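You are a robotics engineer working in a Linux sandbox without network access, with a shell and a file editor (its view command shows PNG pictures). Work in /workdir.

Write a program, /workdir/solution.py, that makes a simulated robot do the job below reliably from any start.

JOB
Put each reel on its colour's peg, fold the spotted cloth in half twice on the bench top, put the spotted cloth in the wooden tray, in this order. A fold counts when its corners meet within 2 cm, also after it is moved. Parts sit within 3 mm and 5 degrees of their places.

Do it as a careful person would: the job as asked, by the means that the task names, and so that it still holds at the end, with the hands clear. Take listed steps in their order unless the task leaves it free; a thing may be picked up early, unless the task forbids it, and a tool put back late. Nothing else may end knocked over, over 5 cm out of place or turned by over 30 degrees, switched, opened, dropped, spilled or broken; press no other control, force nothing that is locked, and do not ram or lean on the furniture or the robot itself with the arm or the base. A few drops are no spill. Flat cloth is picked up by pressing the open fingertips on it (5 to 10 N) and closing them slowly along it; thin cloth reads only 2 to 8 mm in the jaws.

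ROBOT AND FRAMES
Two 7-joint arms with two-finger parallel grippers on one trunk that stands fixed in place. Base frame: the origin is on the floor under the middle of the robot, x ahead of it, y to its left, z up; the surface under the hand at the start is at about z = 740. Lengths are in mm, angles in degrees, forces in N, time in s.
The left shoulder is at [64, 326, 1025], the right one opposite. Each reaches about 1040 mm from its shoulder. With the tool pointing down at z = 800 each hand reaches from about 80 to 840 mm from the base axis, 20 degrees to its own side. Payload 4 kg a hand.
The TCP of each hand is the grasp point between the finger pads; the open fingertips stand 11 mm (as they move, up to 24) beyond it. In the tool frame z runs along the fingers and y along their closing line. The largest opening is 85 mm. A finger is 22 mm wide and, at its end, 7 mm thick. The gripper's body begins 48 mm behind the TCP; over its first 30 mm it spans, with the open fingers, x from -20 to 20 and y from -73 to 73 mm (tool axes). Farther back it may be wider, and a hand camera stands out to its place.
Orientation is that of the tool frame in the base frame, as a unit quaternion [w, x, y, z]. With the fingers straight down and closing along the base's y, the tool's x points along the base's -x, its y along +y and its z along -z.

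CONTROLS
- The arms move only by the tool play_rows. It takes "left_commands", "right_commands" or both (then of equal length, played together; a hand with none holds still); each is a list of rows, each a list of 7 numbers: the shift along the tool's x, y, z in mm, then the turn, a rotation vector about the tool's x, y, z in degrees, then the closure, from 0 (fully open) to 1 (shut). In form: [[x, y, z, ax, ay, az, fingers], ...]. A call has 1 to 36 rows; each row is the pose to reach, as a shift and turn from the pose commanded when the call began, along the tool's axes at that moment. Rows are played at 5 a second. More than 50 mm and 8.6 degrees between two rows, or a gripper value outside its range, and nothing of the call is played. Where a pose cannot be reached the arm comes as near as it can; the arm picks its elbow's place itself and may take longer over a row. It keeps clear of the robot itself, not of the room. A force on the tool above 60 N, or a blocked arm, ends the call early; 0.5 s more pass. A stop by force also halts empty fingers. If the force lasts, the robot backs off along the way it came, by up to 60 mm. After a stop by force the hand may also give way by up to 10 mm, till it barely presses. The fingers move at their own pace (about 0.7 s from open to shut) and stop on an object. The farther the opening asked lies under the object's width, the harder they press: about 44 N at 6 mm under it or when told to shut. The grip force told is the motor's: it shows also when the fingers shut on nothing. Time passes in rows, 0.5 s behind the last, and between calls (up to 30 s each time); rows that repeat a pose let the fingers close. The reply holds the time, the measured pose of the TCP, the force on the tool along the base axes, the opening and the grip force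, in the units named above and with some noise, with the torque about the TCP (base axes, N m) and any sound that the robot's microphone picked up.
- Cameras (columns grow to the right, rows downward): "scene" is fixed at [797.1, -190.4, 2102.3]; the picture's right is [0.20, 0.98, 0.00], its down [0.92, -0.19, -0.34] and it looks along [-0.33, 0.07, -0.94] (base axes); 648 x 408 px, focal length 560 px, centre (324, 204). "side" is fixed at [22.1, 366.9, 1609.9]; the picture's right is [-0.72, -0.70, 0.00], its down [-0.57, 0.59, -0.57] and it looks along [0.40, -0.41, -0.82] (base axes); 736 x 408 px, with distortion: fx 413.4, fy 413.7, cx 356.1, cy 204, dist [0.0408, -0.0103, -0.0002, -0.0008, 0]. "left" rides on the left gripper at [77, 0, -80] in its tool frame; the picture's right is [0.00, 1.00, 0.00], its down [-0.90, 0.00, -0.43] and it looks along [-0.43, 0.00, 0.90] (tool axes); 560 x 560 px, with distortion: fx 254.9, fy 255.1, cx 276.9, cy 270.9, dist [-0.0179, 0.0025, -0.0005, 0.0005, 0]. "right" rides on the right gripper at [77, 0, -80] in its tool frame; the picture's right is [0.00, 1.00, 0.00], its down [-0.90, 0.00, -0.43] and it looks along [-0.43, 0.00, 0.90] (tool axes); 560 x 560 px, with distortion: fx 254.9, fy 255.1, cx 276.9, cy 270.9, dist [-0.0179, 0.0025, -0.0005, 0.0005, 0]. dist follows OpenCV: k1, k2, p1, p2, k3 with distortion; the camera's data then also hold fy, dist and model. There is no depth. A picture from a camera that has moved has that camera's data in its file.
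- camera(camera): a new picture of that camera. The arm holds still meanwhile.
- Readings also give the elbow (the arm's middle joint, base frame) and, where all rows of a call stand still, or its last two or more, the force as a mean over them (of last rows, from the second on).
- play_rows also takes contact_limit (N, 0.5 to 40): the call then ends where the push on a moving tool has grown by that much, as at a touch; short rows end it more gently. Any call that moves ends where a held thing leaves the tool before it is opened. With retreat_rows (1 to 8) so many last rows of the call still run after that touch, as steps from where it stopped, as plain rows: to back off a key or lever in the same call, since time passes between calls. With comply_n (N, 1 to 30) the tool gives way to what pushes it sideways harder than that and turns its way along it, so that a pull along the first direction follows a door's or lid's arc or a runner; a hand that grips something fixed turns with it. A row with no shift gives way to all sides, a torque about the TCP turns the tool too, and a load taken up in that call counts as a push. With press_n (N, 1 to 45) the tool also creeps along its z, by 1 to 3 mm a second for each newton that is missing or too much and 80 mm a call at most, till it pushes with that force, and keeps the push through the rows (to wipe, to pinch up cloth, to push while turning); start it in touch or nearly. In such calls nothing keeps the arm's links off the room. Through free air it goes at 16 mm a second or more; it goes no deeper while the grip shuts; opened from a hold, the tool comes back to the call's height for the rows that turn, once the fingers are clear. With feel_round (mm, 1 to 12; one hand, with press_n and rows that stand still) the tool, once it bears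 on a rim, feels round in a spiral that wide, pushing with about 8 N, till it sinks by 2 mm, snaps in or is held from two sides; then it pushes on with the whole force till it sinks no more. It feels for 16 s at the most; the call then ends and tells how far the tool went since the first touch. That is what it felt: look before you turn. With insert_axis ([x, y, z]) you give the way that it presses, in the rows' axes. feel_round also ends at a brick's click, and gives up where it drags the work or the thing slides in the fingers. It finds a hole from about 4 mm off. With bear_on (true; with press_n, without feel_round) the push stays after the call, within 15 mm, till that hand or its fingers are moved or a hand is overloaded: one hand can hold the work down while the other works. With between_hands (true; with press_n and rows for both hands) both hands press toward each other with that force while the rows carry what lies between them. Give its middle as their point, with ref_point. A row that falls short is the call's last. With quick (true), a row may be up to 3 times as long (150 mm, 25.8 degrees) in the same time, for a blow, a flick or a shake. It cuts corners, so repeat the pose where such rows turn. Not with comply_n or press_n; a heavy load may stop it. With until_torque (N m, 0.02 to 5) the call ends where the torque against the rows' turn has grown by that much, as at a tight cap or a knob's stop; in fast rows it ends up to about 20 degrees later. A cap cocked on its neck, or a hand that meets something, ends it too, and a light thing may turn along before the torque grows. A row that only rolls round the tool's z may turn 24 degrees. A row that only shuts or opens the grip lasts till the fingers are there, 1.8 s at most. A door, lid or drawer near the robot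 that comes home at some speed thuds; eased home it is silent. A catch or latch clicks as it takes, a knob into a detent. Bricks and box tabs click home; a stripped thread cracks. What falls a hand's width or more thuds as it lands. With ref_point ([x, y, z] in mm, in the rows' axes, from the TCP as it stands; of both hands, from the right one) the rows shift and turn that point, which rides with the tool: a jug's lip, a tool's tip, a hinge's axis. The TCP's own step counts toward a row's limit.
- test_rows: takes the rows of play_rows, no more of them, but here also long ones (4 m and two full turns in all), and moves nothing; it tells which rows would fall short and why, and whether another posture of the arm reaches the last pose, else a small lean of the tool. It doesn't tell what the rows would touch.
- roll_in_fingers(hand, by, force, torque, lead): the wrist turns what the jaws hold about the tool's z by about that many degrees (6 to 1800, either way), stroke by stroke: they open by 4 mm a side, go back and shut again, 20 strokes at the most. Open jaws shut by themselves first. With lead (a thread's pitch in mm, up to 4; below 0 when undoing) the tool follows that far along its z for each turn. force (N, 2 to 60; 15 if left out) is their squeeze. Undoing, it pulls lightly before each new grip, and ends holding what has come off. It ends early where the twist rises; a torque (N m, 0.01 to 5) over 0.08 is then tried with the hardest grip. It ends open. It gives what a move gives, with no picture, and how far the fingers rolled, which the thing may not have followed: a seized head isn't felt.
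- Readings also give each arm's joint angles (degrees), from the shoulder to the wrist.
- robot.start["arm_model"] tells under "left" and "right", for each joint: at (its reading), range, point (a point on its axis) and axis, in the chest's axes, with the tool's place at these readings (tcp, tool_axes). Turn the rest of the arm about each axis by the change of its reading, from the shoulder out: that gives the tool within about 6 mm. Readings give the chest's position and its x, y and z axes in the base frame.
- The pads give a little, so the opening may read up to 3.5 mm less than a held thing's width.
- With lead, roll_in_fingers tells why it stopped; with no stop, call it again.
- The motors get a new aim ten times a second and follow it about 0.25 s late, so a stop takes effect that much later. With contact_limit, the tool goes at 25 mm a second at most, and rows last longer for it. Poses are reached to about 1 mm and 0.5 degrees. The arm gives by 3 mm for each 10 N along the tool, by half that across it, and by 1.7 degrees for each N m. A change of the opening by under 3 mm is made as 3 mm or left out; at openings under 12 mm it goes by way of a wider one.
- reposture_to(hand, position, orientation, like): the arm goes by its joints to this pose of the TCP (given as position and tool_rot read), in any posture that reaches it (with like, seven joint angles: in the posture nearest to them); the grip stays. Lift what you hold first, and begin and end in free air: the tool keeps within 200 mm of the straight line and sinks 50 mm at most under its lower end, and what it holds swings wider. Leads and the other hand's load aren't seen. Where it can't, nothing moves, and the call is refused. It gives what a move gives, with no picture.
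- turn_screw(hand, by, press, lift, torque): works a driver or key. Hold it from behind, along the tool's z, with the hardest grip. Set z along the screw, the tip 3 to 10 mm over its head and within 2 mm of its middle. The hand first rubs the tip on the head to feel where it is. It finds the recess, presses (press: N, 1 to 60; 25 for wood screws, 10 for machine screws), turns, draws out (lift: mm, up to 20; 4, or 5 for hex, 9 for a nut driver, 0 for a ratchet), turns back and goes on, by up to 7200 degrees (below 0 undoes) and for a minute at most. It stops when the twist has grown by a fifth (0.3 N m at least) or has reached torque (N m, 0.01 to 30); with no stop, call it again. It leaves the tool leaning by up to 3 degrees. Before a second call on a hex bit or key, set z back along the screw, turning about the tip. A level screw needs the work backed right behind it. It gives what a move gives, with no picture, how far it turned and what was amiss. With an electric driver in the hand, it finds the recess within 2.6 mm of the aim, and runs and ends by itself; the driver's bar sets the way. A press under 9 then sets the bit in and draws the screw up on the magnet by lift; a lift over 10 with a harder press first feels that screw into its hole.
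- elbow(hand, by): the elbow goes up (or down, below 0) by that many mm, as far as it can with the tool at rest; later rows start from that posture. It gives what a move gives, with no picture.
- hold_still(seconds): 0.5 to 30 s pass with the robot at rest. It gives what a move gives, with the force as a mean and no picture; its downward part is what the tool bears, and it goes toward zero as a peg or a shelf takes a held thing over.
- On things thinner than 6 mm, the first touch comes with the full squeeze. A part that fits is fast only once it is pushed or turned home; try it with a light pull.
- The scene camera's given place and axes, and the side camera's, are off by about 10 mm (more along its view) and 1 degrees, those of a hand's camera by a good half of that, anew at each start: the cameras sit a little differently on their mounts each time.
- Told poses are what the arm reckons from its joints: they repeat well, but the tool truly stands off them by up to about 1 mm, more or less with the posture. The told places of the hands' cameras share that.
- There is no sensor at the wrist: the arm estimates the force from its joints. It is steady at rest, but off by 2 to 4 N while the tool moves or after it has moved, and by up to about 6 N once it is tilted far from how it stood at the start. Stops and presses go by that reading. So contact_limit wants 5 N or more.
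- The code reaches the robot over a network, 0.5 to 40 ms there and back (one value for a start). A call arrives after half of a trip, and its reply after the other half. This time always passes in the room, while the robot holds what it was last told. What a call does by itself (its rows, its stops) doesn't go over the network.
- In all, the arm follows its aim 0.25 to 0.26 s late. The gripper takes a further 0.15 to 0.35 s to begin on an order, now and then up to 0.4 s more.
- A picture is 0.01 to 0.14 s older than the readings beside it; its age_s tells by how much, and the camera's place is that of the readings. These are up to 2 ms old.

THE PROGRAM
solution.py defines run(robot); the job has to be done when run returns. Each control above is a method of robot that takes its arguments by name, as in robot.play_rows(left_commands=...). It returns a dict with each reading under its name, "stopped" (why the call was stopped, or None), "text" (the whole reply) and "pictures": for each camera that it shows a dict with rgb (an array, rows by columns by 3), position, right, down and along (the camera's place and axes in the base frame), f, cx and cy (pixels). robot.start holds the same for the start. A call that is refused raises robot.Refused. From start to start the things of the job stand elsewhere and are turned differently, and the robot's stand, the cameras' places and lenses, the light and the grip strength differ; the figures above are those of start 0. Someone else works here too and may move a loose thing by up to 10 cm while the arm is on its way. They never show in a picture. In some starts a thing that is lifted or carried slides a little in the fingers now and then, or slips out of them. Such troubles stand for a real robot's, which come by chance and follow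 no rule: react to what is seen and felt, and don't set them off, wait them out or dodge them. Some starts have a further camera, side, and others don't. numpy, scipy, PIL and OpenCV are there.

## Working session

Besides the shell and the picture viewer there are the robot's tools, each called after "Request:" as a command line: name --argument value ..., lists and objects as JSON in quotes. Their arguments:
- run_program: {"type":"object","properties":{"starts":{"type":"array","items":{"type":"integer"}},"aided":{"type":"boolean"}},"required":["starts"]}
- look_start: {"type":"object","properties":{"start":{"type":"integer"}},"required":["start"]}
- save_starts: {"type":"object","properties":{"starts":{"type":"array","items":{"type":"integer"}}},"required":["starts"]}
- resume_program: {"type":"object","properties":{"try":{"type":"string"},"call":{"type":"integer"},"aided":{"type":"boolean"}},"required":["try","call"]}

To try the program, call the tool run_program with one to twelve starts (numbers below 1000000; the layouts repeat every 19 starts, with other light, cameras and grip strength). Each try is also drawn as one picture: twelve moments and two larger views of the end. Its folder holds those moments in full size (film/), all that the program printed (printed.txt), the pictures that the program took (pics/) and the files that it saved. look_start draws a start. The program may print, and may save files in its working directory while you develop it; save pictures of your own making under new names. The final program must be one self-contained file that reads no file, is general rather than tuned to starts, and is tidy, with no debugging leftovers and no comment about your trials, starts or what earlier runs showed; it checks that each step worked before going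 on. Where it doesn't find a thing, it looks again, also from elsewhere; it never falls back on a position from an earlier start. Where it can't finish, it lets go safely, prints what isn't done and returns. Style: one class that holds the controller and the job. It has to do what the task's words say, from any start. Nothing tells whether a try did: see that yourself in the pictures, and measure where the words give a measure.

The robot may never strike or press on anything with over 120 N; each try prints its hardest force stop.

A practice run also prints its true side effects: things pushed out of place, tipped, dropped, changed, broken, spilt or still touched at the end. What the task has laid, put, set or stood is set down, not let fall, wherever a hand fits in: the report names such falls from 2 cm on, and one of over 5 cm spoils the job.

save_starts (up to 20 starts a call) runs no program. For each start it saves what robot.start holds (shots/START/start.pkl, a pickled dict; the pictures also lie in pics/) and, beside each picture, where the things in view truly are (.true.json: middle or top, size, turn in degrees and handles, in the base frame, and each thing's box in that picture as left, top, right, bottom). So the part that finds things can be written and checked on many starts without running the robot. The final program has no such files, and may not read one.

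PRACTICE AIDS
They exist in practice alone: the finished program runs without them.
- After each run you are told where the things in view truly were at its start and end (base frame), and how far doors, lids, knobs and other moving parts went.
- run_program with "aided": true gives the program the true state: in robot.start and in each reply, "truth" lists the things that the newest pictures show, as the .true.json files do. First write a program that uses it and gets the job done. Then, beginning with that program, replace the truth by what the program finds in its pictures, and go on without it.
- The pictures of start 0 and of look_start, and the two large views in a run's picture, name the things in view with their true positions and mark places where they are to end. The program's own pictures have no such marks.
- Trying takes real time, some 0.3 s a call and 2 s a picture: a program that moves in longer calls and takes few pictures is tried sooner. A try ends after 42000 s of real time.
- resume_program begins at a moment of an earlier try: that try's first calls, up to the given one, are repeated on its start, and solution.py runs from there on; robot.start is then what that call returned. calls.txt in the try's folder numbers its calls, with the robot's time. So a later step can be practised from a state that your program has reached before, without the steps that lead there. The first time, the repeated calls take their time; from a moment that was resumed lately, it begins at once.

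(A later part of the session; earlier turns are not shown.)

View /workdir/runs/153_start340/film.png

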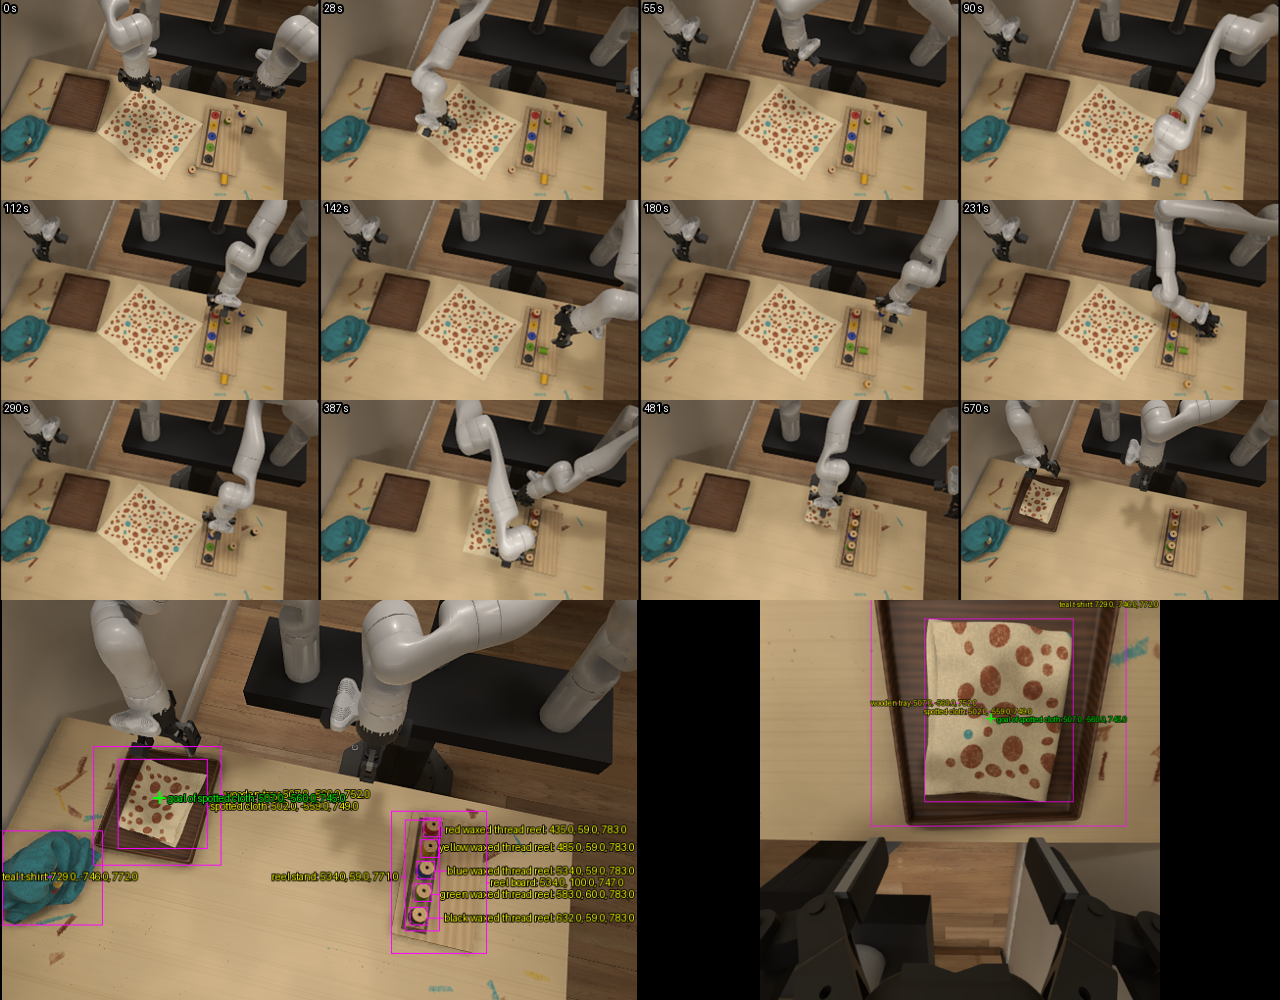

